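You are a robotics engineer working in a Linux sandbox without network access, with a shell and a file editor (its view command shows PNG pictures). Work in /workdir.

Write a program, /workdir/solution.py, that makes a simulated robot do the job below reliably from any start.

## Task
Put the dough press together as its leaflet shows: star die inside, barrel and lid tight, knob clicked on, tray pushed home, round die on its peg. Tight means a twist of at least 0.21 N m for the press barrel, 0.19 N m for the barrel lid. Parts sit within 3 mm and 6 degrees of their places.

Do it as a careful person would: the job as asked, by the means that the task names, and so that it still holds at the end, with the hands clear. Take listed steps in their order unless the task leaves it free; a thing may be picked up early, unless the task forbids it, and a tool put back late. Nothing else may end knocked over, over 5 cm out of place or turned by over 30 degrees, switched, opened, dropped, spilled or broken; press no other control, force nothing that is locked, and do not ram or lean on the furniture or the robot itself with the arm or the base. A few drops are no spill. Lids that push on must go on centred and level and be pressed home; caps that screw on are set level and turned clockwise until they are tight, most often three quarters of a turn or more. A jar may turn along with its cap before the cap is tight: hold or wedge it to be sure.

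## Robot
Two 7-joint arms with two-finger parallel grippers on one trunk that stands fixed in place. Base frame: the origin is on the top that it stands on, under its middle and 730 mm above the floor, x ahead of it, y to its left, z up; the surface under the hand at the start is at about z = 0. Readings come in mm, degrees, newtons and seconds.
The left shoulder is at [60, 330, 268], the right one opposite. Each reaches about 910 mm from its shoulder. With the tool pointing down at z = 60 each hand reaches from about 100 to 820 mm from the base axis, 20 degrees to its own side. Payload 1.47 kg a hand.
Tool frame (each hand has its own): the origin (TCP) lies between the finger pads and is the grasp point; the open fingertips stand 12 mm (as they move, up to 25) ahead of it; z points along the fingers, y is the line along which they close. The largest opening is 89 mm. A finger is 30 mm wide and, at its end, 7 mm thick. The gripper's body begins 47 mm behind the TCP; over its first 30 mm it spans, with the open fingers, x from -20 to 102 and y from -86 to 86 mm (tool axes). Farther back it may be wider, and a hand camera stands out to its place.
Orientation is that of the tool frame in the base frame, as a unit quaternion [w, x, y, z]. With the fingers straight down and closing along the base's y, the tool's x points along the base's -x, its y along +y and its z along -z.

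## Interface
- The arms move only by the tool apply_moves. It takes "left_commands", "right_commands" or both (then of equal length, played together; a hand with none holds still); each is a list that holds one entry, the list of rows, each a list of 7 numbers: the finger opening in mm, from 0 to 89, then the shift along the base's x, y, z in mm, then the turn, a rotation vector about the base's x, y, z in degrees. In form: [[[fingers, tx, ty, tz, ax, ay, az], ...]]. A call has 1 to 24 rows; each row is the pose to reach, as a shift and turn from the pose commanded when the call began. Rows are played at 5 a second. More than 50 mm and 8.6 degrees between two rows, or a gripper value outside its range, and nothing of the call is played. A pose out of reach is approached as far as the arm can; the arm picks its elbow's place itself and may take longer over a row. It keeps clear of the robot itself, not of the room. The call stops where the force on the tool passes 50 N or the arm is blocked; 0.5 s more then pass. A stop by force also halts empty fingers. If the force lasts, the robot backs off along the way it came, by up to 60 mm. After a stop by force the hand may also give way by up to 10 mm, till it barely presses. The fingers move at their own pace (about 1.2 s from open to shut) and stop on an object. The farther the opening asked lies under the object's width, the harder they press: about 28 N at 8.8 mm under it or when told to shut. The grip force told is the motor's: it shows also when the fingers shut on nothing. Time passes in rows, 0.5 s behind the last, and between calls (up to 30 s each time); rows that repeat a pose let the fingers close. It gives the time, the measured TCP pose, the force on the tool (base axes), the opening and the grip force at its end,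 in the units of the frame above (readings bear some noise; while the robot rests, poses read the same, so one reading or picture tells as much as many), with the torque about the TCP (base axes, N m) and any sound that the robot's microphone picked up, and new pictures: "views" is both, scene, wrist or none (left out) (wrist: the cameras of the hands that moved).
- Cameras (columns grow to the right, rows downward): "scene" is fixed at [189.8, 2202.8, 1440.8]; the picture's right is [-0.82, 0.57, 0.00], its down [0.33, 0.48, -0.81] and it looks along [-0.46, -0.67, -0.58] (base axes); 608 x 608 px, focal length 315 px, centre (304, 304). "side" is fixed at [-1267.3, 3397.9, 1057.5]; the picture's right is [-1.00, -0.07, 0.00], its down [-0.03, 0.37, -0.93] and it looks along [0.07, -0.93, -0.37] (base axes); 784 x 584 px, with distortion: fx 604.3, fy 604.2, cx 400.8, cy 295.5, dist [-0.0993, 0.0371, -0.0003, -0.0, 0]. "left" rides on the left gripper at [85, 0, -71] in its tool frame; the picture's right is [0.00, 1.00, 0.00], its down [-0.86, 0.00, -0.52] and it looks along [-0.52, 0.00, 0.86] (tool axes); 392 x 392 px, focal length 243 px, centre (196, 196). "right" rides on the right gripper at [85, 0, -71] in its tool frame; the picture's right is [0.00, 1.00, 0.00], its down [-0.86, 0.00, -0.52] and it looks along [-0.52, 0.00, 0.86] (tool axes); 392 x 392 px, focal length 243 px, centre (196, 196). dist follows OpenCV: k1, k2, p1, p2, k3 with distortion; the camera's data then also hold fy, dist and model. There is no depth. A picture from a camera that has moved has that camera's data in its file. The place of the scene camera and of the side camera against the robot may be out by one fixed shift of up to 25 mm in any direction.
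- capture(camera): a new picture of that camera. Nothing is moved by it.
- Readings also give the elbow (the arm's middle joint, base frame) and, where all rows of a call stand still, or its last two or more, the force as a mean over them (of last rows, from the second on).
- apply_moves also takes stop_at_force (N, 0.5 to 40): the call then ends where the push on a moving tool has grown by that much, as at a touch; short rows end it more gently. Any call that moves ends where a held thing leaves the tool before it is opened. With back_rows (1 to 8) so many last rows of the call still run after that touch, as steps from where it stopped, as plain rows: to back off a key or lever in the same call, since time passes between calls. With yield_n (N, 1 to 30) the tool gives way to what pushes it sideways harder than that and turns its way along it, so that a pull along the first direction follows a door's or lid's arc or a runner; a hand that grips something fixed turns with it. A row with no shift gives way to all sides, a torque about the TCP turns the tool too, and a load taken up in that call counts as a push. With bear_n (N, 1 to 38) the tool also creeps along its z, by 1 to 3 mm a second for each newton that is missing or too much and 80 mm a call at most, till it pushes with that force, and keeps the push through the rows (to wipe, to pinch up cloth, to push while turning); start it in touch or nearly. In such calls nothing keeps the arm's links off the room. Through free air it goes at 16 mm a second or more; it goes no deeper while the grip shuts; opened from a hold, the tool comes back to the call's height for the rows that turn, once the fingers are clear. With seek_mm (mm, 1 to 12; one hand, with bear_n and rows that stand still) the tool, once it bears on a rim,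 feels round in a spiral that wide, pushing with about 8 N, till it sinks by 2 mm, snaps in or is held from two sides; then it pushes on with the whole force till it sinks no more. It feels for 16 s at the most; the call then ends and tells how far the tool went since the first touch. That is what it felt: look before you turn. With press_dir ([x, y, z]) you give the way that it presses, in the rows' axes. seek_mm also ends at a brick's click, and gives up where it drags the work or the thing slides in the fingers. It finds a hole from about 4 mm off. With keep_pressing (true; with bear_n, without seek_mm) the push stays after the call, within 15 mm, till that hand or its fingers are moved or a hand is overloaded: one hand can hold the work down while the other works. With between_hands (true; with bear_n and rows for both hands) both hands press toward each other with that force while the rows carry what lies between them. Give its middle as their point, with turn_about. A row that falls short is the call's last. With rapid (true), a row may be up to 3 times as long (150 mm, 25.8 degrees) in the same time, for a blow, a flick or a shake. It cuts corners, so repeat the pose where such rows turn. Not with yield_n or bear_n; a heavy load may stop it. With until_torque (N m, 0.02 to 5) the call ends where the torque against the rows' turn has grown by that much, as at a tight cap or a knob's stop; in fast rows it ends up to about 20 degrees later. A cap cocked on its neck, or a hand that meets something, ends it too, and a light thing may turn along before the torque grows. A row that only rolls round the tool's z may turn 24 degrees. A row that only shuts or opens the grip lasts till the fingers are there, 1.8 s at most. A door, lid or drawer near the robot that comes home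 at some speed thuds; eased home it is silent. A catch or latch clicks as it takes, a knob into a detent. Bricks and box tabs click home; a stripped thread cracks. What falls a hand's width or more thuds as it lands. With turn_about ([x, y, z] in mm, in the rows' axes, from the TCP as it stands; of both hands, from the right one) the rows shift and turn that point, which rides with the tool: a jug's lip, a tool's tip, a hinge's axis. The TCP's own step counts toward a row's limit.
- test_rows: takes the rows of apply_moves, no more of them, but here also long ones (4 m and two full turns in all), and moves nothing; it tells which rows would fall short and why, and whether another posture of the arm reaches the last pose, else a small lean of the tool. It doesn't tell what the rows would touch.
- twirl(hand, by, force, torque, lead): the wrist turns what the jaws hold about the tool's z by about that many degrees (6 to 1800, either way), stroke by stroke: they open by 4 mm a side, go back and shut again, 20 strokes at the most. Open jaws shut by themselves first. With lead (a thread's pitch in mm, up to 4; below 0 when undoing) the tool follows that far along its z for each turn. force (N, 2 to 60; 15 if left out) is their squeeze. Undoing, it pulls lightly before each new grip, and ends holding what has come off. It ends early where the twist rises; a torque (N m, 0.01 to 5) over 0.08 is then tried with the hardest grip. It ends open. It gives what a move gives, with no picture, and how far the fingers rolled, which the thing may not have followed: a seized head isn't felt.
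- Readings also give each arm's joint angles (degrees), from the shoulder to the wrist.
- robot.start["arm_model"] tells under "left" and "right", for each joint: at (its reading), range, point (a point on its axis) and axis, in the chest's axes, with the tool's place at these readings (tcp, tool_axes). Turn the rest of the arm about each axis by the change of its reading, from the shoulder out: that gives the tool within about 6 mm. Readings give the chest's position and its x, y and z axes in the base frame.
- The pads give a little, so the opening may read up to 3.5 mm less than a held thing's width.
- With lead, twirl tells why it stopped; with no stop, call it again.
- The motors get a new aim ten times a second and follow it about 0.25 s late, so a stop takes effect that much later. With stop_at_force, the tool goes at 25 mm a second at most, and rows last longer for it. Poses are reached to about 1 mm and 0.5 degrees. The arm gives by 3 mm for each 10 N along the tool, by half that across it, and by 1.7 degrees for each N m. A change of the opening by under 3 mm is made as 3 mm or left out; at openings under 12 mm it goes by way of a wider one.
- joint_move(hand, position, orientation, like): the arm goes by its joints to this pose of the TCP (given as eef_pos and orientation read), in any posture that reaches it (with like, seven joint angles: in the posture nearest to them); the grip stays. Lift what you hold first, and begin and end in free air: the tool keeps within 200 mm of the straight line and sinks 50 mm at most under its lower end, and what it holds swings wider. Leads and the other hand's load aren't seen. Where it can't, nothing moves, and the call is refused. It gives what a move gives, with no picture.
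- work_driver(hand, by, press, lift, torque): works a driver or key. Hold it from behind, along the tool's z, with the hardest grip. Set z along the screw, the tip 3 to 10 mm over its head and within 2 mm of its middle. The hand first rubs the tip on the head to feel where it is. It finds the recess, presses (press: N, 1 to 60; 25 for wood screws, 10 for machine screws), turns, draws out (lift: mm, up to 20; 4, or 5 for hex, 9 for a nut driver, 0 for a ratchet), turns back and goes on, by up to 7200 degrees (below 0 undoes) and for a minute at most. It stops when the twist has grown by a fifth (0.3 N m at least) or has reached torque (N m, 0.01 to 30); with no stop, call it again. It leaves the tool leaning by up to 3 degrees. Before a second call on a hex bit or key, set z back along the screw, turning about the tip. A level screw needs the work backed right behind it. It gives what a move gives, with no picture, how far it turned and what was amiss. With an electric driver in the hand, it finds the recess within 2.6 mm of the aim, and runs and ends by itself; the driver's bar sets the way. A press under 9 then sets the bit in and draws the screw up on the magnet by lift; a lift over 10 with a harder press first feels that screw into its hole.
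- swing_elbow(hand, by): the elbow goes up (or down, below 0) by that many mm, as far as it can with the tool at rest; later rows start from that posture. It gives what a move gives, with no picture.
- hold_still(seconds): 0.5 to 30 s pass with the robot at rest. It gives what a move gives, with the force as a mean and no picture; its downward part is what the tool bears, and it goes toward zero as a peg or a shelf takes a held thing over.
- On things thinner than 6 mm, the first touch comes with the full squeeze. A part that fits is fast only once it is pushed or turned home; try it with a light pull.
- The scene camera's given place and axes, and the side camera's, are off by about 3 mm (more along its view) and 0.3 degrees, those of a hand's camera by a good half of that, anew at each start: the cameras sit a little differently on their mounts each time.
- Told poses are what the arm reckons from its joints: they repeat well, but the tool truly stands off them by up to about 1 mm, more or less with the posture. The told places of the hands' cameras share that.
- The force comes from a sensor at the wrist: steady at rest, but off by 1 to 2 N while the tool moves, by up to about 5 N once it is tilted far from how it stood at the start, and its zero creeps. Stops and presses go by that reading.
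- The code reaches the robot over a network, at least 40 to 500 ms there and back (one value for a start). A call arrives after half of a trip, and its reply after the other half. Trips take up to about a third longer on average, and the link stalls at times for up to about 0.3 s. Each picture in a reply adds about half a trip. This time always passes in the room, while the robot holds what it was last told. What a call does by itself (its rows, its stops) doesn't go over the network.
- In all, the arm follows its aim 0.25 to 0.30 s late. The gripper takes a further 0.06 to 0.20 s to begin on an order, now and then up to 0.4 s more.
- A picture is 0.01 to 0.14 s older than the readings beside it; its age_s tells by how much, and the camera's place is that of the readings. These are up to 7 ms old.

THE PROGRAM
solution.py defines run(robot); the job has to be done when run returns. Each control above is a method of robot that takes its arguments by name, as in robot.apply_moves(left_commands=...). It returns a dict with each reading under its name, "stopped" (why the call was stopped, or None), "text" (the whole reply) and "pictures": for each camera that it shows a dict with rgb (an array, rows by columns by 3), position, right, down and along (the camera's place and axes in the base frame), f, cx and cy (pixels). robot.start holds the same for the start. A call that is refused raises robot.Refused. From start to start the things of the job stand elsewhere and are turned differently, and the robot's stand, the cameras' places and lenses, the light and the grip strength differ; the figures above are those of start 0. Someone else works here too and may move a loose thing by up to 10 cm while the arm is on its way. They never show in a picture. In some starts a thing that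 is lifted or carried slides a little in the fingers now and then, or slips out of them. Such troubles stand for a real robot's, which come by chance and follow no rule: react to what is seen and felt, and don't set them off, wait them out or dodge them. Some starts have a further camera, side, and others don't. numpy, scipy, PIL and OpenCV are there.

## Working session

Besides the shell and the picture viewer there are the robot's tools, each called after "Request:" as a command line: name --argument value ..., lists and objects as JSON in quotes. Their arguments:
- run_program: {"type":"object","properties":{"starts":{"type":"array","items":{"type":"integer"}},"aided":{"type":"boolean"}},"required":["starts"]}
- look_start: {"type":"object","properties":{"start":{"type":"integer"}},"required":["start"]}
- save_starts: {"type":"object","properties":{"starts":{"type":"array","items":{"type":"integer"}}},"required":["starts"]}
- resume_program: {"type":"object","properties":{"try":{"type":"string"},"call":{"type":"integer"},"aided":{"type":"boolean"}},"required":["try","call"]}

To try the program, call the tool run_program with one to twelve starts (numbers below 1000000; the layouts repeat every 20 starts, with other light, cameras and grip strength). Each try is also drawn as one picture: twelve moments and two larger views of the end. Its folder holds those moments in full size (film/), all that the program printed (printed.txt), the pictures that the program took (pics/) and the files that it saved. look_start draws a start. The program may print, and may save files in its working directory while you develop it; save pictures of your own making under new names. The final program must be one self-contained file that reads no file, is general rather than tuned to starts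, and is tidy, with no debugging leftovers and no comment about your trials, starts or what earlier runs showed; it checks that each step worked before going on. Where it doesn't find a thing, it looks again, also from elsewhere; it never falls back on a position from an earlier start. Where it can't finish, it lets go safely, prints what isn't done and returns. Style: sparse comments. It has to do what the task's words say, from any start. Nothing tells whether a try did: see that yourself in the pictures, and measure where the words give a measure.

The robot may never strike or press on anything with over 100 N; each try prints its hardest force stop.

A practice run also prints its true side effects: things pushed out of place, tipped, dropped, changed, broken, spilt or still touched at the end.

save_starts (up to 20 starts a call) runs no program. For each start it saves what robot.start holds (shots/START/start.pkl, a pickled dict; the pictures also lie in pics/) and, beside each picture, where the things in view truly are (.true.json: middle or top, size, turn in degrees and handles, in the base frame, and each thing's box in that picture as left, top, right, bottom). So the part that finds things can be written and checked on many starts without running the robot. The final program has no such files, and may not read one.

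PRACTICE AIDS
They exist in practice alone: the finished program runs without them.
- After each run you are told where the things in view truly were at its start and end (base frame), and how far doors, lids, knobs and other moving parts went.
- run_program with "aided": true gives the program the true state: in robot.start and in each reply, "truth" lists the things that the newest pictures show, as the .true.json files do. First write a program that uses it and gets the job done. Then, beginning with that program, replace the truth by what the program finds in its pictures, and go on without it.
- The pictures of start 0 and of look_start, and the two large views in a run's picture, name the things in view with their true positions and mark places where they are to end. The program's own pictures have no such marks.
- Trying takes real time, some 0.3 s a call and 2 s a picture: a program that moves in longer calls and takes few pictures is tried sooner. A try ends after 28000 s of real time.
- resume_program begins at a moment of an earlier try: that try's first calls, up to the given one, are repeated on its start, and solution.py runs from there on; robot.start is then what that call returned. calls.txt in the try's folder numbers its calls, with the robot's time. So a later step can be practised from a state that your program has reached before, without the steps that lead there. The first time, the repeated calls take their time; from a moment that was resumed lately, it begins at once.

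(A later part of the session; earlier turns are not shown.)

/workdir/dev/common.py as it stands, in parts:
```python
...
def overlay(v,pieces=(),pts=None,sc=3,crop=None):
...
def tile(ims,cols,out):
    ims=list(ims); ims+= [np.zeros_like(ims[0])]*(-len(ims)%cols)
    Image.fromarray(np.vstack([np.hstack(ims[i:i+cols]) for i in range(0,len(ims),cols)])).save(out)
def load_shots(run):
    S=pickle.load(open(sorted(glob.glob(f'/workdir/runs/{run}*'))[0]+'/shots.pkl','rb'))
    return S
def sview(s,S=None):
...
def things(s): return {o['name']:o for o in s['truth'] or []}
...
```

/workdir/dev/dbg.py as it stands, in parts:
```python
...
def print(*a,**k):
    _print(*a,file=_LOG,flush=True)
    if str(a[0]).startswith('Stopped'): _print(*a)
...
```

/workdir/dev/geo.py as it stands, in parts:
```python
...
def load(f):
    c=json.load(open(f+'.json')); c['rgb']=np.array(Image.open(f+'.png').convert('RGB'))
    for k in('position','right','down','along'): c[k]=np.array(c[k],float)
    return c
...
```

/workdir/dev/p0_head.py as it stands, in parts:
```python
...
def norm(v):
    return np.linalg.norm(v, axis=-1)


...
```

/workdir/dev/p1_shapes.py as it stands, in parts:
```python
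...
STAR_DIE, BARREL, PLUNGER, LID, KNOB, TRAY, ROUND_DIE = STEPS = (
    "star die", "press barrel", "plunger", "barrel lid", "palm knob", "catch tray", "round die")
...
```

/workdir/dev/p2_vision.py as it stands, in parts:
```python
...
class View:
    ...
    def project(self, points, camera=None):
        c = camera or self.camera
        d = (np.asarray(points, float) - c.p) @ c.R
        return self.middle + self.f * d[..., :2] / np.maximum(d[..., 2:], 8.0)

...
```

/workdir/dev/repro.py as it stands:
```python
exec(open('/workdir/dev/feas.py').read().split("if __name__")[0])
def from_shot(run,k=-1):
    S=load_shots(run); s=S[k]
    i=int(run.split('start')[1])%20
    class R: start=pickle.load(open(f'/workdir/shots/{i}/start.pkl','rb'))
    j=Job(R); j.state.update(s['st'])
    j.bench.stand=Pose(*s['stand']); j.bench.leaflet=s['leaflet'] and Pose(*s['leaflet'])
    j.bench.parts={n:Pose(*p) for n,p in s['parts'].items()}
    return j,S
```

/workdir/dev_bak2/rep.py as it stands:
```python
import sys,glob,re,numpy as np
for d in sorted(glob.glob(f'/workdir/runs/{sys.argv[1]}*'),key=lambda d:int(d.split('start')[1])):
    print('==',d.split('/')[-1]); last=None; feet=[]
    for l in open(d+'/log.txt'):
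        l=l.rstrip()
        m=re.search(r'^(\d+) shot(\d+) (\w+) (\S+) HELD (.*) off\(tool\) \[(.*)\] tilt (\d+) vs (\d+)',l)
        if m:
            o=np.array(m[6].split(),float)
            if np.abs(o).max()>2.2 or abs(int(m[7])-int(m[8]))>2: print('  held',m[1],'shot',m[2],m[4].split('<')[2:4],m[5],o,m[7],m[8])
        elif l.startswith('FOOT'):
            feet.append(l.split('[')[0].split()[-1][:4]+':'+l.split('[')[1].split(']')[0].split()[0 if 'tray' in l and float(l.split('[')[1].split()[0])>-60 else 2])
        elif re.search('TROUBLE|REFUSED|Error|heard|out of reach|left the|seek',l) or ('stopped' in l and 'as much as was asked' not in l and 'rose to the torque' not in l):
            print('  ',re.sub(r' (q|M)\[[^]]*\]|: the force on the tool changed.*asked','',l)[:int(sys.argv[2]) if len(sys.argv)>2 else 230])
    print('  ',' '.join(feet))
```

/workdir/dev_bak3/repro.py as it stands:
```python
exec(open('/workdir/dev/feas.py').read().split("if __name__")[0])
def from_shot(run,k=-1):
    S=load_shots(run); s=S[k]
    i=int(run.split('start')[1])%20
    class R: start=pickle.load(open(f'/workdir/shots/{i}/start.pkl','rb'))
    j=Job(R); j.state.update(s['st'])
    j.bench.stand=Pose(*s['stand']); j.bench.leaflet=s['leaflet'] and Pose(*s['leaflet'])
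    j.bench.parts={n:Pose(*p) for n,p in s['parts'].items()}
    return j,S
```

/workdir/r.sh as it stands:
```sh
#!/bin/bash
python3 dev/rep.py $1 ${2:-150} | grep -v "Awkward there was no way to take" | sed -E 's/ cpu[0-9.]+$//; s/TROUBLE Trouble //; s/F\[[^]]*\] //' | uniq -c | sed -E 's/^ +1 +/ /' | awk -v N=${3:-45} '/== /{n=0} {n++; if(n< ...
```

```bash
cd /workdir && ./r.sh 025 170 60 | cut -c1-200
```

```text
 == 025_start0
 56 t96.3 r _l<follow<travel<fetch<lower  p[399.7  30.  178.5] tilt0.2 w63.4/0.1 !! heard: thud
 TEST drop of star die
 EXAMINE star die [269.  168.5   6. ] tilt 0 truth ([269.0, 170.0, 6.0], 180)
 held 91 shot 19 ['check_hold', 'fetch'] star die [ 0.2 -0.8  0. ] 180 0
 held 96 shot 20 ['check_hold', 'lower'] star die [ 0.2 -0.2 -0.1] 180 0
 121 t198.1 r _l<follow<travel<set_down<move  p[ 221.4 -211.5  196.4] tilt42.3 w66.9/0.1 !! heard: thud
 TEST drop of press barrel
 EXAMINE press barrel [ 290.3 -153.1   39.6] tilt 78 truth ([291.0, -152.0, 41.0], 77)
 EXAMINE press barrel [480.3 278.8  52.5] tilt 0 truth ([480.0, 280.0, 53.0], 0)
 226 t430.5 l _l<follow<travel<fetch<lower  p[456.  -40.9 389.7] tilt0.4 w32.0/0.1 !! heard: thud
 TEST drop of plunger
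 EXAMINE plunger [366.9 126.3  12. ] tilt 96 truth ([366.0, 127.0, 11.0], 96)
 EXAMINE plunger [198.6  79.1  62.5] tilt 0 truth ([199.0, 80.0, 63.0], 0)
 340 t615.4 l _l<follow<travel<fetch<lower  p[136.4 -42.5 166.2] tilt0.0 w75.5/0.1 !! heard: thud
 TEST drop of barrel lid
 EXAMINE barrel lid [154.9 -56.   10. ] tilt 0 truth ([155.0, -55.0, 10.0], 0)
 408 t772.8 r _l<follow<travel<fetch<lower  p[ 452.6 -259.6  238.4] tilt0.3 w61.1/0.1 !! heard: thud
 TEST drop of palm knob
 EXAMINE palm knob [ 673.1 -619.5   10.1] tilt 174 truth ([674.0, -618.0, 10.0], 180)
 EXAMINE palm knob [ 437.2 -483.8   15. ] tilt 180 truth ([438.0, -483.0, 10.0], 180)
 MEETING [ 258.7 -138.7  322.7]
 493 t914.8 r leg<_l<follow<travel<turn_over  p[ 357.7 -400.6   90.7] tilt26.1 w26.9/0.1 like-err28 !! stopped (right hand): the held thing left the tool
 the palm knob slipped out of the fingers
 EXAMINE palm knob [ 380.4 -251.5   15. ] tilt 0 truth ([381.0, -250.0, 15.0], 0)
 held 535 shot 101 ['check_hold', 'lower'] palm knob [-0.5  0.2 -1.5] 6 0
 TEST drop of catch tray
 EXAMINE catch tray [245.9  47.5  13. ] tilt 0 truth ([246.0, 49.0, 13.0], 0)
 held 607 shot 113 ['check_hold', 'fetch'] catch tray [2.6 0.5 2.9] 4 0
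 held 610 shot 114 ['check_hold', 'start_tray'] catch tray [ 0.   0.7 -3.6] 4 0
 653 t1174.9 r _l<follow<travel<fetch<lower  p[ 342.9 -275.   155.7] tilt0.3 w63.4/0.1 !! heard: thud
 TEST drop of round die
 EXAMINE round die [ 299.8 -294.3    6. ] tilt 0 truth ([301.0, -293.0, 6.0], 0)
 686 t1225.2 l leg<_l<follow<travel<fetch  p[ 336.7 -180.9  124.5] tilt0.8 w28.8/0.0 like-err7 !! stopped (left hand): the held thing left the tool
 the round die slipped out of the fingers
 EXAMINE round die [ 306.7 -292.9    6. ] tilt 0 truth ([307.0, -292.0, 6.0], 0)
 723 t1282.4 r leg<_l<follow<travel<fetch  p[ 339.5 -179.2  102. ] tilt0.3 w28.8/0.1 like-err2 !! stopped (right hand): the held thing left the tool
 the round die slipped out of the fingers
 EXAMINE round die [ 328.1 -297.2    6. ] tilt 0 truth ([329.0, -296.0, 6.0], 180)
 held 759 shot 139 ['check_hold', 'fetch'] round die [ 0.1 -0.   0.4] 180 0
 held 765 shot 140 ['check_hold', 'lower'] round die [ 0.2 -0.2  0.2] 180 0
 (-0.3) (0.2) (-0.4) (0.7) (1.4) snap (0.5) (0.9) push -24.5 True  (-0.1) t 1365.9 cpu 65 calls 775
 == 025_start2
 TEST drop of star die
 EXAMINE star die [ 48.1 -54.9   6. ] tilt 0 truth ([47.0, -55.0, 6.0], 0)
 DRAG star die
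 EXAMINE star die [ 105.7 -158.     6. ] tilt 0 truth ([106.0, -158.0, 6.0], 0)
 EXAMINE star die [ 441.3 -358.5    6. ] tilt 0 truth ([441.0, -359.0, 6.0], 0)
 TEST drop of press barrel
 EXAMINE press barrel [ 76.8 -85.9  26.8] tilt 95 truth ([76.0, -86.0, 27.0], 95)
 EXAMINE press barrel [ 441.7 -399.2   26.8] tilt 95 truth ([441.0, -400.0, 27.0], 95)
 EXAMINE press barrel [ 440.2 -360.    52.5] tilt 0 truth ([440.0, -361.0, 53.0], 0)
 338 t597.6 l _l<follow<travel<fetch<lower  p[406.2  87.5 396.6] tilt0.2 w32.0/0.1 !! heard: thud
 TEST drop of plunger
 EXAMINE plunger [68.8 34.  12. ] tilt 96 truth ([68.0, 34.0, 11.0], 96)
 TROUBLE Awkward there was no way to get at the plunger
 EXAMINE plunger [67.5 33.8 12. ] tilt 96 truth ([68.0, 34.0, 11.0], 96)
 TROUBLE Awkward there was no way to get at the plunger
 EXAMINE plunger [66.5 33.7 12. ] tilt 96 truth ([68.0, 34.0, 11.0], 96)
 TROUBLE Awkward there was no way to get at the plunger
 EXAMINE plunger [68.5 33.7 15.3] tilt 96 truth ([68.0, 34.0, 11.0], 96)
 TROUBLE Awkward there was no way to get at the plunger
 EXAMINE plunger [68.4 34.4 12. ] tilt 96 truth ([68.0, 34.0, 11.0], 96)
 TROUBLE Awkward there was no way to get at the plunger
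 EXAMINE plunger [67.9 34.5 12. ] tilt 96 truth ([68.0, 34.0, 11.0], 96)
 TROUBLE Awkward there was no way to get at the plunger
 EXAMINE plunger [68.1 34.5 12. ] tilt 96 truth ([68.0, 34.0, 11.0], 96)
 TROUBLE Awkward there was no way to get at the plunger
 EXAMINE plunger [68.2 34.5 12. ] tilt 96 truth ([68.0, 34.0, 11.0], 96)
 TROUBLE Awkward there was no way to get at the plunger
 EXAMINE plunger [68.1 34.4 12. ] tilt 96 truth ([68.0, 34.0, 11.0], 96)
 TROUBLE Awkward there was no way to get at the plunger
 EXAMINE plunger [68.  34.2 12. ] tilt 96 truth ([68.0, 34.0, 11.0], 96)
 TROUBLE Awkward there was no way to get at the plunger
 EXAMINE plunger [68.2 34.2 12. ] tilt 96 truth ([68.0, 34.0, 11.0], 96)
 TROUBLE Awkward there was no way to get at the plunger
 Stopped, as there was no way to get at the plunger. Not fitted: plunger, barrel lid, palm knob, catch tray, round die.
 (-0.1) (-0.5) t 932.0 cpu 82 calls 523
 == 025_start5
 TEST drop of star die
 EXAMINE star die [191.7  27.    6. ] tilt 0 truth ([192.0, 27.0, 6.0], 180)
 held 90 shot 19 ['check_hold', 'fetch'] star die [-0.2  0.1 -0.2] 180 0
 held 95 shot 20 ['check_hold', 'lower'] star die [-0.6 -0.1 -0.2] 180 0
 124 t217.2 l _l<follow<travel<set_down<move  p[520.8  89.7 257.3] tilt0.7 w66.4/0.1 !! heard: thud
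 TEST drop of press barrel
 EXAMINE press barrel [479.5 112.7  26.8] tilt 95 truth ([479.0, 113.0, 27.0], 95)
 EXAMINE press barrel [321.  319.3  52.5] tilt 0 truth ([320.0, 320.0, 53.0], 0)
 231 t440.5 r _l<follow<travel<set_down<move  p[386.5 150.  291.2] tilt46.9 w31.9/0.1 !! heard: thud
 TEST drop of plunger
 EXAMINE plunger [402.9 159.5  12. ] tilt 96 truth ([402.0, 159.0, 11.0], 96)
 EXAMINE plunger [ 398.8 -279.7   62.5] tilt 0 truth ([399.0, -279.0, 63.0], 0)
 337 t623.4 l _l<follow<travel<fetch<lower  p[499.  234.2 227.2] tilt0.2 w76.0/0.2 !! heard: thud
 TEST drop of barrel lid
 EXAMINE barrel lid [436.2 149.3   9.5] tilt 180 truth ([436.0, 150.0, 10.0], 180)
 MEETING [337.9 137.  324.3]
 REFUSED leg<_l<follow<travel<turn_over it found no way there; nothing moved
 TROUBLE Refusal joint_move was refused: it found no way there; nothing moved
 EXAMINE barrel lid [ 439.4 -320.2   10. ] tilt 0 truth ([439.0, -320.0, 10.0], 0)
 held 421 shot 76 ['check_hold', 'fetch'] barrel lid [ 0.8 -0.4 -3.1] 1 0
 456 t877.9 l _l<follow<travel<fetch<lower  p[342.1 -34.4 347.2] tilt0.3 w60.9/0.1 !! heard: thud, thud
 TEST drop of palm knob
 EXAMINE palm knob [236.2 -25.8  15. ] tilt 0 truth ([236.0, -25.0, 15.0], 0)
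 held 489 shot 88 ['check_hold', 'fetch'] palm knob [ 1.2  0.1 -0.7] 4 0
 held 494 shot 89 ['check_hold', 'lower'] palm knob [ 0.8  0.2 -1.4] 4 0
 TEST drop of catch tray
 EXAMINE catch tray [194.   95.8  13. ] tilt 0 truth ([194.0, 96.0, 13.0], 0)
 (0.5) (0.3) (0.6) (0.6) (0.8) snap (-0.3) (0.8) push -57.7 True  (0.2) t 1177.1 cpu 49 calls 626
 == 025_start9
 56 t88.6 r _l<follow<travel<fetch<lower  p[413.4 185.  234. ] tilt0.5 w62.8/0.0 !! heard: thud
 TEST drop of star die
 EXAMINE star die [394.3 166.4   6. ] tilt 0 truth ([394.0, 166.0, 6.0], 0)
 TEST drop of press barrel
 EXAMINE press barrel [ 208.9 -429.1   26.8] tilt 95 truth ([208.0, -429.0, 27.0], 95)
 EXAMINE press barrel [ 440.3 -359.1   52.5] tilt 0 truth ([440.0, -360.0, 53.0], 0)
 216 t379.3 l _l<follow<travel<fetch<lower  p[389.8 104.5 363. ] tilt0.1 w32.0/0.1 !! heard: thud
 TEST drop of plunger
 EXAMINE plunger [453.  178.3  12. ] tilt 96 truth ([453.0, 178.0, 11.0], 96)
 EXAMINE plunger [ 401.1 -358.5   12. ] tilt 96 truth ([401.0, -359.0, 11.0], 96)
 EXAMINE plunger [ 440.6 -400.1   62.5] tilt 0 truth ([441.0, -401.0, 63.0], 0)
 360 t601.3 l _l<follow<travel<fetch<lower  p[158.4 -75.6 180.6] tilt0.4 w76.0/0.1 !! heard: thud
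 TEST drop of barrel lid
 EXAMINE barrel lid [166.8 -73.8   9.5] tilt 180 truth ([167.0, -74.0, 10.0], 180)
 MEETING [337.9 137.  324.3]
 EXAMINE barrel lid [ 441.1 -359.4   10. ] tilt 0 truth ([441.0, -360.0, 10.0], 0)
 501 t882.1 r _l<follow<travel<fetch<lower  p[ 489.1 -260.4  192.7] tilt0.3 w61.6/0.0 !! heard: thud
 TEST drop of palm knob
 EXAMINE palm knob [ 568.9 -257.8   12.4] tilt 180 truth ([569.0, -258.0, 10.0], 180)
 MEETING [321.3 -18.7 322.7]
 EXAMINE palm knob [439.8 366.2  15. ] tilt 0 truth ([439.0, 366.0, 15.0], 0)
 TEST drop of catch tray
 EXAMINE catch tray [305.7 268.   13. ] tilt 0 truth ([305.0, 268.0, 13.0], 0)
 712 t1219.5 r _l<follow<travel<set_down<move  p[ 445.5 -280.   178.7] tilt12.9 w63.2/0.1 !! heard: thud
 TEST drop of round die
 EXAMINE round die [ 439.6 -272.     6. ] tilt 0 truth ([439.0, -272.0, 6.0], 0)
 (0.1) (-0.2) (0.0) (0.1) (0.9) snap (-0.3) (0.5) push -74.8 True  (0.0) t 1293.9 cpu 69 calls 759
 == 025_start13
 77 t146.6 r _l<follow<travel<fetch<lower  p[429.1 223.5 200.2] tilt0.2 w63.4/0.0 !! heard: thud
 TEST drop of star die
 EXAMINE star die [425.5 218.9   6. ] tilt 0 truth ([426.0, 219.0, 6.0], 0)
 143 t267.9 l _l<follow<travel<set_down<move  p[ 413.6 -108.8  293.6] tilt28.6 w65.9/0.1 !! heard: thud
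 TEST drop of press barrel
 EXAMINE press barrel [ 397.7 -138.    26.8] tilt 95 truth ([398.0, -138.0, 27.0], 95)
 EXAMINE press barrel [ 439.3 -319.7   52.5] tilt 0 truth ([440.0, -320.0, 53.0], 0)
 248 t509.7 r _l<follow<travel<fetch<lower  p[436.6  83.7 287.6] tilt0.4 w32.0/0.0 !! heard: thud
 TEST drop of plunger
 EXAMINE plunger [416.4 -50.4  12. ] tilt 96 truth ([417.0, -50.0, 11.0], 96)
 EXAMINE plunger [480.2 402.5  62.5] tilt 0 truth ([480.0, 402.0, 63.0], 0)
 376 t755.1 l _l<follow<travel<fetch<lower  p[421.7 311.8 189.4] tilt0.0 w76.2/0.0 !! heard: thud
 TEST drop of barrel lid
 EXAMINE barrel lid [428.4 318.2  10. ] tilt 0 truth ([429.0, 318.0, 10.0], 0)
 TEST drop of catch tray
 EXAMINE catch tray [169.5  94.3  13. ] tilt 0 truth ([170.0, 94.0, 13.0], 0)
 569 t1160.1 r _l<follow<travel<fetch<lower  p[525.7  46.  448.8] tilt53.9 w62.4/0.0 !! heard: thud
 TEST drop of round die
 EXAMINE round die [380.5 252.6   6. ] tilt 0 truth ([381.0, 252.0, 6.0], 0)
 (0.2) (0.0) (0.0) (0.2) (0.7) snap (-0.4) (0.5) push -57.5 True  (0.2) t 1264.2 cpu 52 calls 624
 == 025_start17
 45 t83.2 l _l<follow<travel<fetch<lower  p[351.6 -10.7 245.7] tilt0.3 w62.3/0.0 !! heard: thud
 TEST drop of star die
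 EXAMINE star die [176.3 -82.3  12.4] tilt 0 truth ([176.0, -82.0, 12.0], 161)
 held 76 shot 17 ['check_hold', 'fetch'] star die [-3.7  0.4  0.2] 161 0
 held 82 shot 18 ['check_hold', 'lower'] star die [-3.8  0.5  7.4] 174 0
 83 t150.8 l lower<drop_in<fit {'bear_n': 8, 'seek_mm': 5} p[370.5  27.7 114.2] tilt0.7 w43.8/28.1 !! the left tool went since the first touch: [0.4, -0.
 held 88 shot 19 ['check_hold', 'lower'] star die [-3.8  0.8  2.6] 175 1
 held 93 shot 20 ['check_hold', 'lower'] star die [-4.3  0.7  2.5] 174 0
 94 t172.6 l lower<drop_in<fit {'bear_n': 8, 'seek_mm': 5} p[370.2  28.9 114.2] tilt0.6 w43.8/27.4 !! the left tool went since the first touch: [0.1, -0.4, 
 held 99 shot 21 ['check_hold', 'lower'] star die [-3.8  0.1  2.4] 174 1
 the star die did not go down into its place
 EXAMINE star die [438.2 363.1   6. ] tilt 0 truth ([438.0, 363.0, 6.0], 180)
 held 142 shot 29 ['check_hold', 'fetch'] star die [-0.5  0.3 -0.1] 180 0
 held 147 shot 30 ['check_hold', 'lower'] star die [ 0.   0.2 -0. ] 180 0
 172 t305.4 r rise<pick<move<straighten<fetch  p[128.2  -4.6 170.3] tilt14.9 w32.9/0.1 !! stopped in row 8 (right hand): the held thing left the tool
 the press barrel slipped out of the fingers
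 EXAMINE press barrel [232.9  34.6  26.8] tilt 95 truth ([134.0, -1.0, 27.0], 95)
 EXAMINE press barrel [401.1 319.7  26.8] tilt 95 truth ([134.0, -1.0, 27.0], 95)
 243 t441.2 l _l<follow<travel<set_down<move  p[409.3 357.  246.2] tilt48.3 w66.8/0.1 !! heard: thud
 TEST drop of press barrel
 EXAMINE press barrel [162.5 338.4  26.8] tilt 95 truth ([134.0, -1.0, 27.0], 95)
 REFUSED leg<_l<follow<travel<pick it found no way there; nothing moved
 TROUBLE Refusal joint_move was refused: it found no way there; nothing moved
 REFUSED leg<_l<leg<_l<follow it found no way there; nothing moved
 TROUBLE Refusal joint_move was refused: it found no way there; nothing moved
 REFUSED leg<_l<leg<_l<leg it found no way there; nothing moved
 TROUBLE Refusal joint_move was refused: it found no way there; nothing moved
 REFUSED leg<_l<leg<_l<leg it found no way there; nothing moved
 TROUBLE Refusal joint_move was refused: it found no way there; nothing moved
 EXAMINE press barrel [162.7 338.4  26.8] tilt 95 truth ([134.0, -1.0, 27.0], 95)
 REFUSED leg<_l<follow<travel<pick it found no way there; nothing moved
 TROUBLE Refusal joint_move was refused: it found no way there; nothing moved
 REFUSED leg<_l<leg<_l<follow it found no way there; nothing moved
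 TROUBLE Refusal joint_move was refused: it found no way there; nothing moved
 REFUSED leg<_l<leg<_l<leg it found no way there; nothing moved
 TROUBLE Refusal joint_move was refused: it found no way there; nothing moved
 REFUSED leg<_l<leg<_l<leg it found no way there; nothing moved
 TROUBLE Refusal joint_move was refused: it found no way there; nothing moved
 EXAMINE press barrel [162.4 338.5  26.8] tilt 95 truth ([134.0, -1.0, 27.0], 95)
 REFUSED leg<_l<follow<travel<pick it found no way there; nothing moved
 TROUBLE Refusal joint_move was refused: it found no way there; nothing moved
 REFUSED leg<_l<leg<_l<follow it found no way there; nothing moved
 TROUBLE Refusal joint_move was refused: it found no way there; nothing moved
 REFUSED leg<_l<leg<_l<leg it found no way there; nothing moved
 TROUBLE Refusal joint_move was refused: it found no way there; nothing moved
 REFUSED leg<_l<leg<_l<leg it found no way there; nothing moved
 TROUBLE Refusal joint_move was refused: it found no way there; nothing moved
 EXAMINE press barrel [162.4 338.4  26.8] tilt 95 truth ([134.0, -1.0, 27.0], 95)
 REFUSED leg<_l<follow<travel<pick it found no way there; nothing moved
 TROUBLE Refusal joint_move was refused: it found no way there; nothing moved
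 REFUSED leg<_l<leg<_l<follow it found no way there; nothing moved
 TROUBLE Refusal joint_move was refused: it found no way there; nothing moved
 REFUSED leg<_l<leg<_l<leg it found no way there; nothing moved
 TROUBLE Refusal joint_move was refused: it found no way there; nothing moved
 REFUSED leg<_l<leg<_l<leg it found no way there; nothing moved
 TROUBLE Refusal joint_move was refused: it found no way there; nothing moved
 EXAMINE press barrel [162.5 338.5  26.8] tilt 95 truth ([134.0, -1.0, 27.0], 95)
 REFUSED leg<_l<follow<travel<pick it found no way there; nothing moved
 (0.3) t 823.9 cpu 46 calls 448
```

```bash
cd /workdir && grep -n -B6 -m1 "REFUSED" runs/025_start17/log.txt | sed -E 's/F\[[^]]*\] M\[[^]]*\] //' | cut -c1-200; grep -n -A14 -m1 "REFUSED" runs/025_start17/log.txt | sed -E 's/F\[[^]]*\] M\[[^]]*\] //' | cut -c1-200; echo; grep -h -A3 -B1 "REFUSED" runs/025_start5/log.txt runs/0{19,20,21,24}*/log.txt | sed -E 's/F\[[^]]*\] M\[[^]]*\] //' | cut -c1-170 | grep -v TROUBLE | head -40
```

```text
252-TROUBLE Awkward the press barrel does not stand on its foot
253-CHOOSE press barrel [162.5 338.4  26.8] tilt 95 truth ([134.0, -1.0, 27.0], 95) left n120 cpu0.5
254-ROUTE 2 cpu0.1
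255-258 t467.2 l leg<_l<follow<travel<pick  p[205.2 395.5 405.1] tilt14.9 w88.9/0.2 q[-30, -46, -1, 123, 4, 117, 21] like-err2
256-259 t469.1 l leg<_l<follow<travel<pick  p[226.7 363.9 314.1] tilt26.0 w88.9/0.1 q[1, -39, -8, 134, -3, 110, 61] like-err2
257-260 t471.0 l leg<_l<follow<travel<pick  p[212.9 320.1 225.5] tilt37.8 w88.9/0.0 q[34, -32, -16, 146, -11, 103, 102] like-err1
258:REFUSED leg<_l<follow<travel<pick it found no way there; nothing moved
258:REFUSED leg<_l<follow<travel<pick it found no way there; nothing moved
259-TROUBLE Refusal joint_move was refused: it found no way there; nothing moved
260-261 t472.9 l leg<_l<leg<_l<follow  p[194.6 308.1 186.2] tilt44.0 w88.9/0.1 q[47, -28, -17, 152, -14, 99, 121] like-err4
261-REFUSED leg<_l<leg<_l<follow it found no way there; nothing moved
262-TROUBLE Refusal joint_move was refused: it found no way there; nothing moved
263-262 t474.6 l leg<_l<leg<_l<leg  p[183.7 305.8 168.6] tilt46.9 w88.9/0.0 q[53, -26, -17, 155, -16, 97, 131] like-err4
264-REFUSED leg<_l<leg<_l<leg it found no way there; nothing moved
265-TROUBLE Refusal joint_move was refused: it found no way there; nothing moved
266-263 t476.2 l leg<_l<leg<_l<leg  p[178.5 305.4 160.3] tilt48.5 w88.9/0.1 q[56, -25, -18, 156, -16, 96, 136] like-err4
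267-REFUSED leg<_l<leg<_l<leg it found no way there; nothing moved
268-TROUBLE Refusal joint_move was refused: it found no way there; nothing moved
269-265 t483.1 l rise<travel<look_at<hunt<locate  p[178.  305.8 325.5] tilt48.3 w88.9/0.0 q[17, -36, 18, 137, -12, 121, 112]
270-266 t484.8 l leg<_l<follow<travel<look_at  p[211.5 253.5 322.4] tilt30.1 w88.9/0.1 q[6, -42, 24, 134, -2, 110, 141] like-err1
271-268 shot52 left look_at<hunt<locate<fetch<lower
272-269 t488.7 l leg<_l<follow<travel<look_at  p[253.1 328.8 312.1] tilt30.1 w88.9/0.1 q[-30, -34, 26, 130, 4, 110, 159] like-err1

367 t670.8 l leg<_l<follow<travel<turn_over  p[293.8 170.1 111.5] tilt64.2 w55.7/27.3 q[-5, 18, 11, 131, 31, 89, 108] like-err1
REFUSED leg<_l<follow<travel<turn_over it found no way there; nothing moved
368 t672.5 l leg<_l<leg<_l<follow  p[301.6 149.9 179.2] tilt97.1 w55.7/27.1 q[-20, 29, 17, 129, 47, 108, 110] like-err1
369 t674.0 l leg<_l<leg<_l<follow  p[365.2 196.4 269.4] tilt130.2 w55.7/27.2 q[-37, 40, 24, 128, 62, 127, 111] like-err1
--
86 t151.5 r rise<pick<move<straighten<fetch  p[ 362.2 -210.5  118.9] tilt46.4 w46.0/27.5 q[15, 19, 0, 115, 8, 91, -8]
REFUSED leg<follow<travel<set_down<move it found no way there; nothing moved
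87 t156.5 r leg<leg<follow<travel<set_down  p[ 384.8 -272.4  116.3] tilt42.6 w46.0/28.1 q[36, 12, -11, 125, -19, 81, 66] like-err1
88 t158.9 r leg<leg<follow<travel<set_down  p[ 437.2 -267.1  138.8] tilt50.0 w46.0/27.9 q[55, 6, -21, 135, -47, 71, 140] like-err4
--
393 t690.6 r leg<_l<follow<travel<turn_over  p[267.  -97.6 330.3] tilt67.6 w55.6/27.9 q[28, 6, -8, 108, 36, 124, -45] like-err3
REFUSED leg<_l<follow<travel<turn_over it found no way there; nothing moved
394 t692.3 r leg<_l<leg<_l<follow  p[ 283.5 -119.3  397.9] tilt96.3 w55.6/27.8 q[17, -2, -17, 128, 64, 130, -50] like-err1
REFUSED leg<_l<leg<_l<follow it found no way there; nothing moved
395 t693.7 r leg<_l<leg<_l<leg  p[ 310.4 -152.4  436.1] tilt111.7 w55.6/27.6 q[12, -6, -22, 138, 78, 132, -52] like-err1
396 t694.9 r leg<_l<leg<_l<leg  p[ 335.4 -207.2  468.9] tilt126.8 w55.6/28.2 q[7, -10, -28, 148, 91, 135, -54] like-err3
--
540 t979.7 r leg<_l<follow<travel<turn_over  p[ 240.8 -244.5  170.4] tilt74.5 w37.2/26.1 q[3, 2, -24, 147, 34, 101, 48] like-err12
REFUSED leg<_l<follow<travel<turn_over it found no way there; nothing moved
541 t981.2 r leg<_l<leg<_l<follow  p[ 283.8 -202.4  225.8] tilt96.8 w37.2/26.0 q[-9, 11, -12, 144, 52, 115, 65] like-err0
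542 t982.5 r leg<_l<leg<_l<follow  p[ 348.8 -204.6  289.7] tilt120.9 w37.2/25.7 q[-22, 20, 0, 141, 69, 129, 83] like-err0
--
121 t211.2 r rise<pick<move<straighten<fetch  p[ 362.1 -210.   119.1] tilt46.2 w46.0/28.2 q[16, 19, 0, 115, 8, 91, -8]
REFUSED leg<_l<follow<travel<set_down it found no way there; nothing moved
122 t215.9 r leg<_l<leg<_l<follow  p[ 386.1 -272.1  115.7] tilt42.7 w45.6/27.7 q[34, 12, -10, 125, -20, 81, 66] like-err3
123 t218.1 r leg<_l<leg<_l<follow  p[ 429.5 -273.2  134.7] tilt48.5 w45.6/27.7 q[54, 7, -22, 133, -42, 72, 128] like-err0
--
378 t688.4 r rise<pick<move<straighten<fetch  p[ 354.6 -531.1  111. ] tilt45.1 w12.4/28.3 q[-33, -1, 22, 146, -53, 60, -41]
REFUSED leg<_l<follow<travel<set_down it found no way there; nothing moved
379 t693.9 r leg<_l<leg<_l<follow  p[ 397.9 -519.5  119.1] tilt47.8 w12.4/27.1 q[-22, 1, 16, 144, -60, 59, 48] like-err5
380 t696.5 r leg<_l<leg<_l<follow  p[ 440.5 -501.4  127.6] tilt50.9 w12.4/28.0 q[-20, 3, 18, 142, -67, 58, 137] like-err18
--
587 t1101.7 r leg<_l<follow<travel<turn_over  p[ 457.9 -359.6  149. ] tilt29.6 w41.6/27.7 q[93, -40, -72, 145, 99, -48, -101] like-err3
REFUSED leg<_l<follow<travel<turn_over it found no way there; nothing moved
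588 t1103.7 r leg<_l<leg<_l<follow  p[ 520.  -342.8  215.1] tilt49.2 w41.6/27.5 q[75, -40, -62, 146, 92, -23, -63] like-err3
REFUSED leg<_l<leg<_l<follow it found no way there; nothing moved
589 t1105.2 r leg<_l<leg<_l<leg  p[ 535.9 -333.8  253.8] tilt58.0 w41.6/27.3 q[63, -36, -55, 145, 91, -8, -45] like-err2
590 t1106.5 r leg<_l<leg<_l<leg  p[ 542.  -320.7  285.1] tilt64.1 w41.6/28.1 q[48, -32, -46, 146, 88, 9, -25] like-err3
--
ROUTE 4 cpu4.1
```

```bash
cd /workdir/dev && export OMP_NUM_THREADS=1 && cat > t19.py <<'E'
exec(open('/workdir/dev/repro.py').read())
ims=[]
for run,n in (('025_start5',STAR_DIE),('025_start13',STAR_DIE),('025_start0',ROUND_DIE),('025_start13',ROUND_DIE)):
    S=load_shots(run); c=[]
    for k,s in enumerate(S):
        o=things(s).get(n)
        if o and o['centre'][2]==6 and ('still_there' in s['tag'] or s['tag'].startswith('pick')): c.append((k,o))
    for k,o in c[-3:]:
        v=sview(S[k]); print(run,n,k,o['tilt'])
        ims.append(overlay(v,sc=4,crop=(v.project(np.array(o['centre'],float)),340)))
tile(ims,3,'/workdir/v/a.png')
E
python3 t19.py
```

```text
025_start5 star die 16 180
025_start5 star die 17 180
025_start5 star die 18 180
025_start13 star die 19 0
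025_start13 star die 20 0
025_start13 star die 21 0
025_start0 round die 136 180
025_start0 round die 137 180
025_start0 round die 138 180
025_start13 round die 102 0
025_start13 round die 103 0
025_start13 round die 104 0
```

View /workdir/v/a.png

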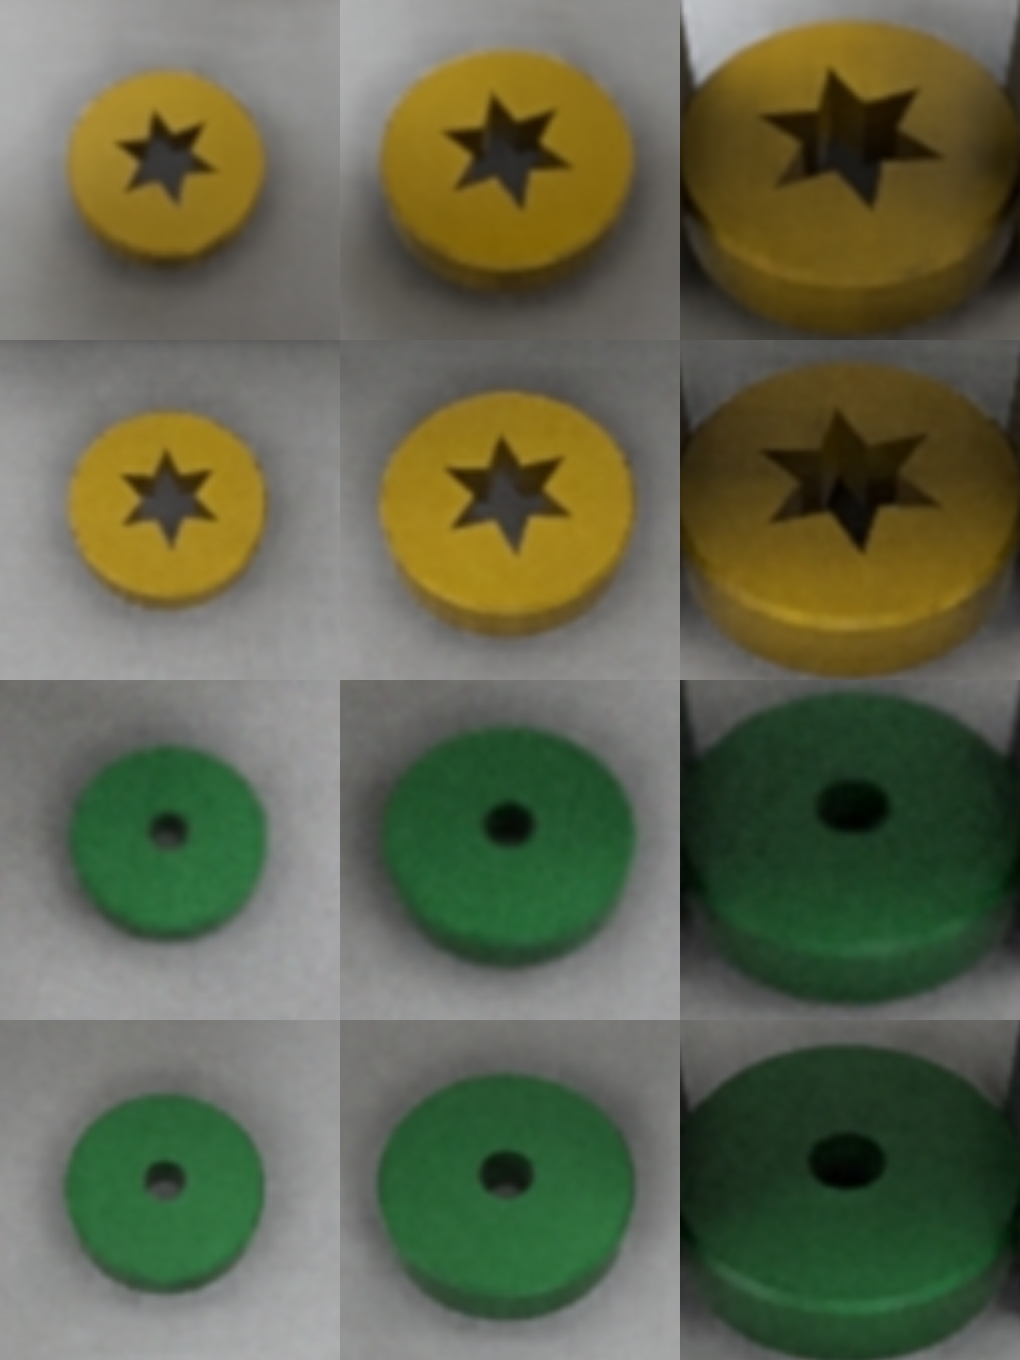

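```bash
cd /workdir/dev && export OMP_NUM_THREADS=1 && cat > t20.py <<'E'
exec(open('/workdir/dev/repro.py').read())
D=[]
for d in sorted(glob.glob('/workdir/runs/0*')):
    try: S=pickle.load(open(d+'/shots.pkl','rb'))
    except Exception: continue
    for k,s in enumerate(S):
        if not s.get('fix') or not s.get('truth'): continue
        for n in (STAR_DIE,ROUND_DIE):
            o=things(s).get(n)
            if not o or not (o['tilt']<2 or o['tilt']>178): continue
            c=np.array(o['centre'],float)
            if norm(c-np.array(s['position']))<175 and (c[2]==6 or s['load'] and s['load'][0]==n and 'fetch'==s['tag'].split('<')[1]):
                D.append((d.split('/')[-1],k,n,o,{a:b for a,b in s.items() if a!='truth'}))
pickle.dump(D,open('/tmp/dies.pkl','wb'))
import collections
print(collections.Counter((n,o['tilt']>90,s['tag'].split('<')[0]) for r,k,n,o,s in D))
E
python3 t20.py
```

```text
Counter({('round die', False, 'pick'): 196, ('round die', False, 'still_there'): 182, ('star die', False, 'still_there'): 75, ('star die', False, 'pick'): 72, ('round die', False, 'check_hold'): 54, ('star die', False, 'check_hold'): 53, ('star die', True, 'still_there'): 3, ('star die', True, 'pick'): 3, ('star die', True, 'check_hold'): 3, ('round die', True, 'still_there'): 1, ('round die', True, 'pick'): 1, ('round die', True, 'check_hold'): 1})
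```

```bash
cd /workdir/dev && export OMP_NUM_THREADS=1 && cat > t21.py <<'E'
exec(open('/workdir/dev/repro.py').read())
D=pickle.load(open('/tmp/dies.pkl','rb'))
ims=[]
fl=[d for d in D if d[3]['tilt']>90 and d[4]['tag'].startswith('pick')]
seen=set(); up=[]
for d in D:
    if d[3]['tilt']<90 and d[4]['tag'].startswith('pick<fetch') and (d[0],d[2]) not in seen and d[0][:3] in('024','025'):
        seen.add((d[0],d[2])); up.append(d)
sel=fl+up[:20]
for run,k,n,o,s in sel:
    v=sview(s); c=np.array(o['centre'],float)
    px=v.project(c+6*Z).astype(int)
    im=np.asarray(s['rgb'],np.float32)[px[1]-60:px[1]+10,px[0]-50:px[0]+50].max(2)
    im=np.clip(im/np.percentile(im,60)*130,0,255).astype(np.uint8)
    im=cv2.resize(im[::-1,::-1],None,fx=3,fy=3,interpolation=cv2.INTER_CUBIC)
    im=np.dstack([im]*3).copy(); cv2.putText(im,f"{run[4:]} {n[:1]} {o['tilt']}",(3,14),0,0.5,(255,255,0),1)
    ims.append(im)
tile(ims,4,'/workdir/v/a.png')
E
python3 t21.py
```

```text
Traceback (most recent call last):
  File "/workdir/dev/t21.py", line 14, in <module>
    im=np.clip(im/np.percentile(im,60)*130,0,255).astype(np.uint8)
                  ~~~~~~~~~~~~~^^^^^^^
IndexError: index -1 is out of bounds for axis 0 with size 0
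```

View /workdir/v/a.png

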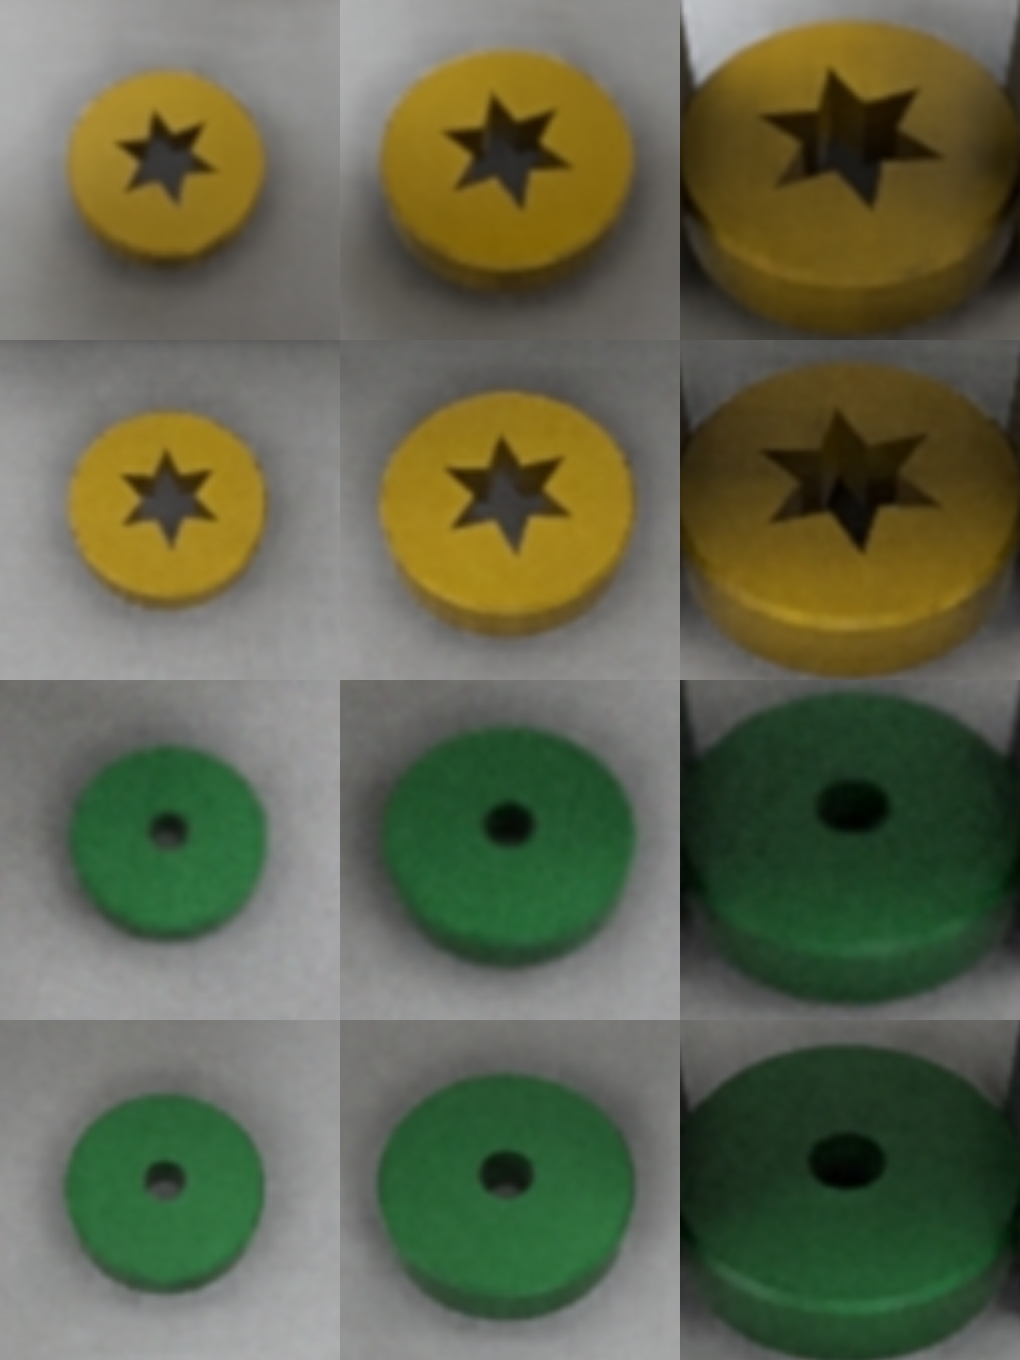

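```bash
cd /workdir/dev && export OMP_NUM_THREADS=1 && sed -i "s/im=np.asarray(s\['rgb'\],np.float32)\[px\[1\]-60:px\[1\]+10,px\[0\]-50:px\[0\]+50\].max(2)/im=np.pad(np.asarray(s['rgb'],np.float32).max(2),100,mode='edge')[px[1]+45:px[1]+115,px[0]+50:px[0]+150]/" t21.py && python3 t21.py
```

```text
Traceback (most recent call last):
  File "/workdir/dev/t21.py", line 14, in <module>
    im=np.clip(im/np.percentile(im,60)*130,0,255).astype(np.uint8)
                  ~~~~~~~~~~~~~^^^^^^^
IndexError: index -1 is out of bounds for axis 0 with size 0
```

View /workdir/v/a.png

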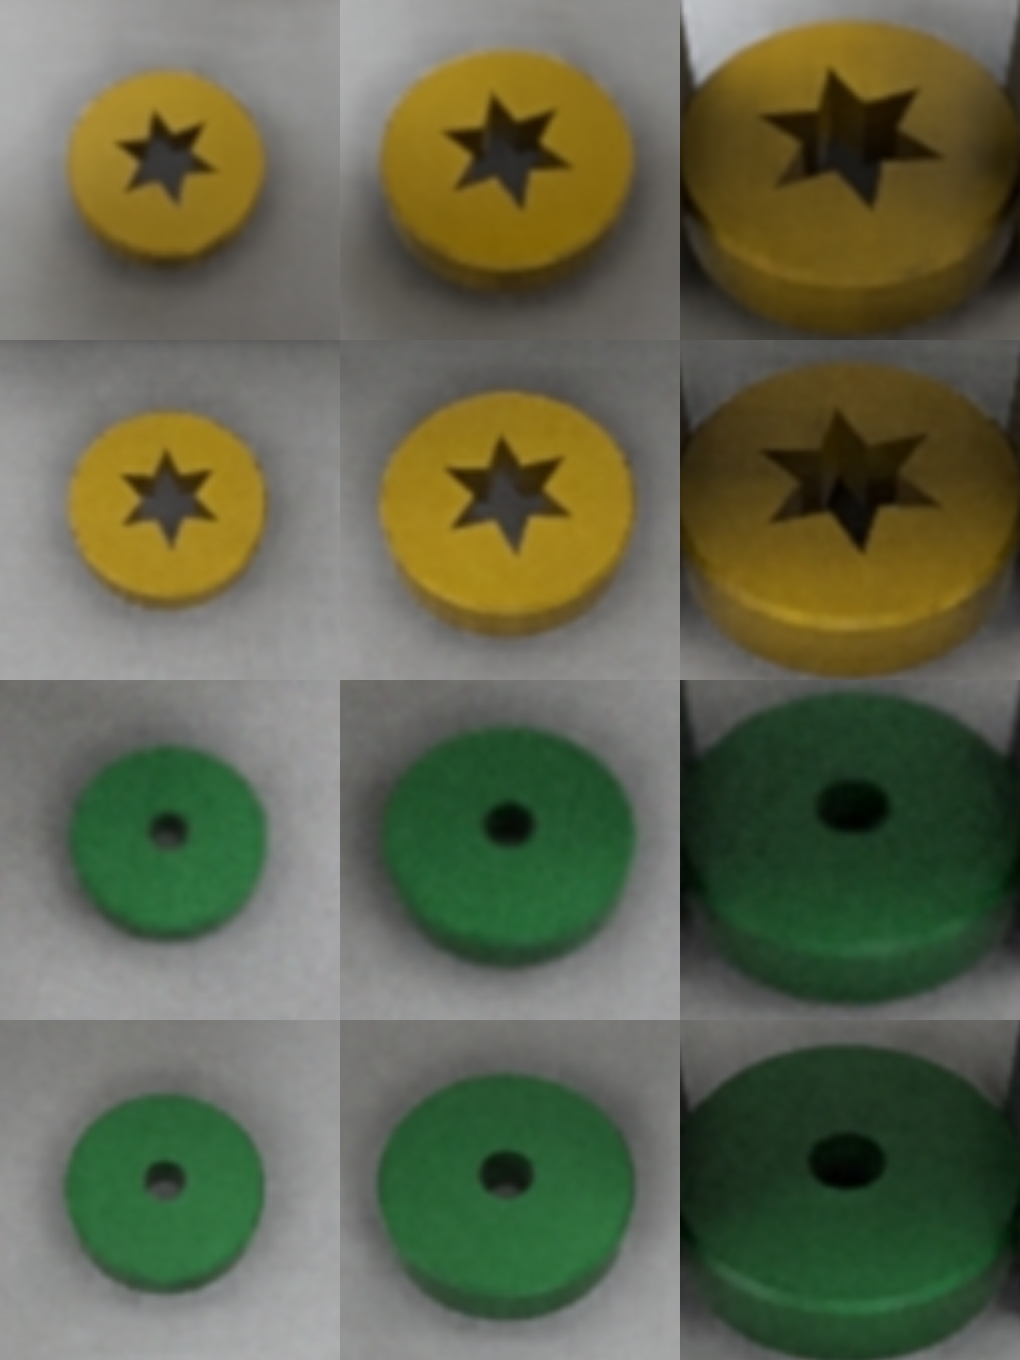

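```bash
cd /workdir/dev && export OMP_NUM_THREADS=1 && sed -i "s#^ims=\[\]#D=[d for d in D if norm(np.array(d[3]['centre'])-d[4]['pose'][0])<30]; ims=[]#" t21.py && python3 t21.py && echo done
```

```text
done
```

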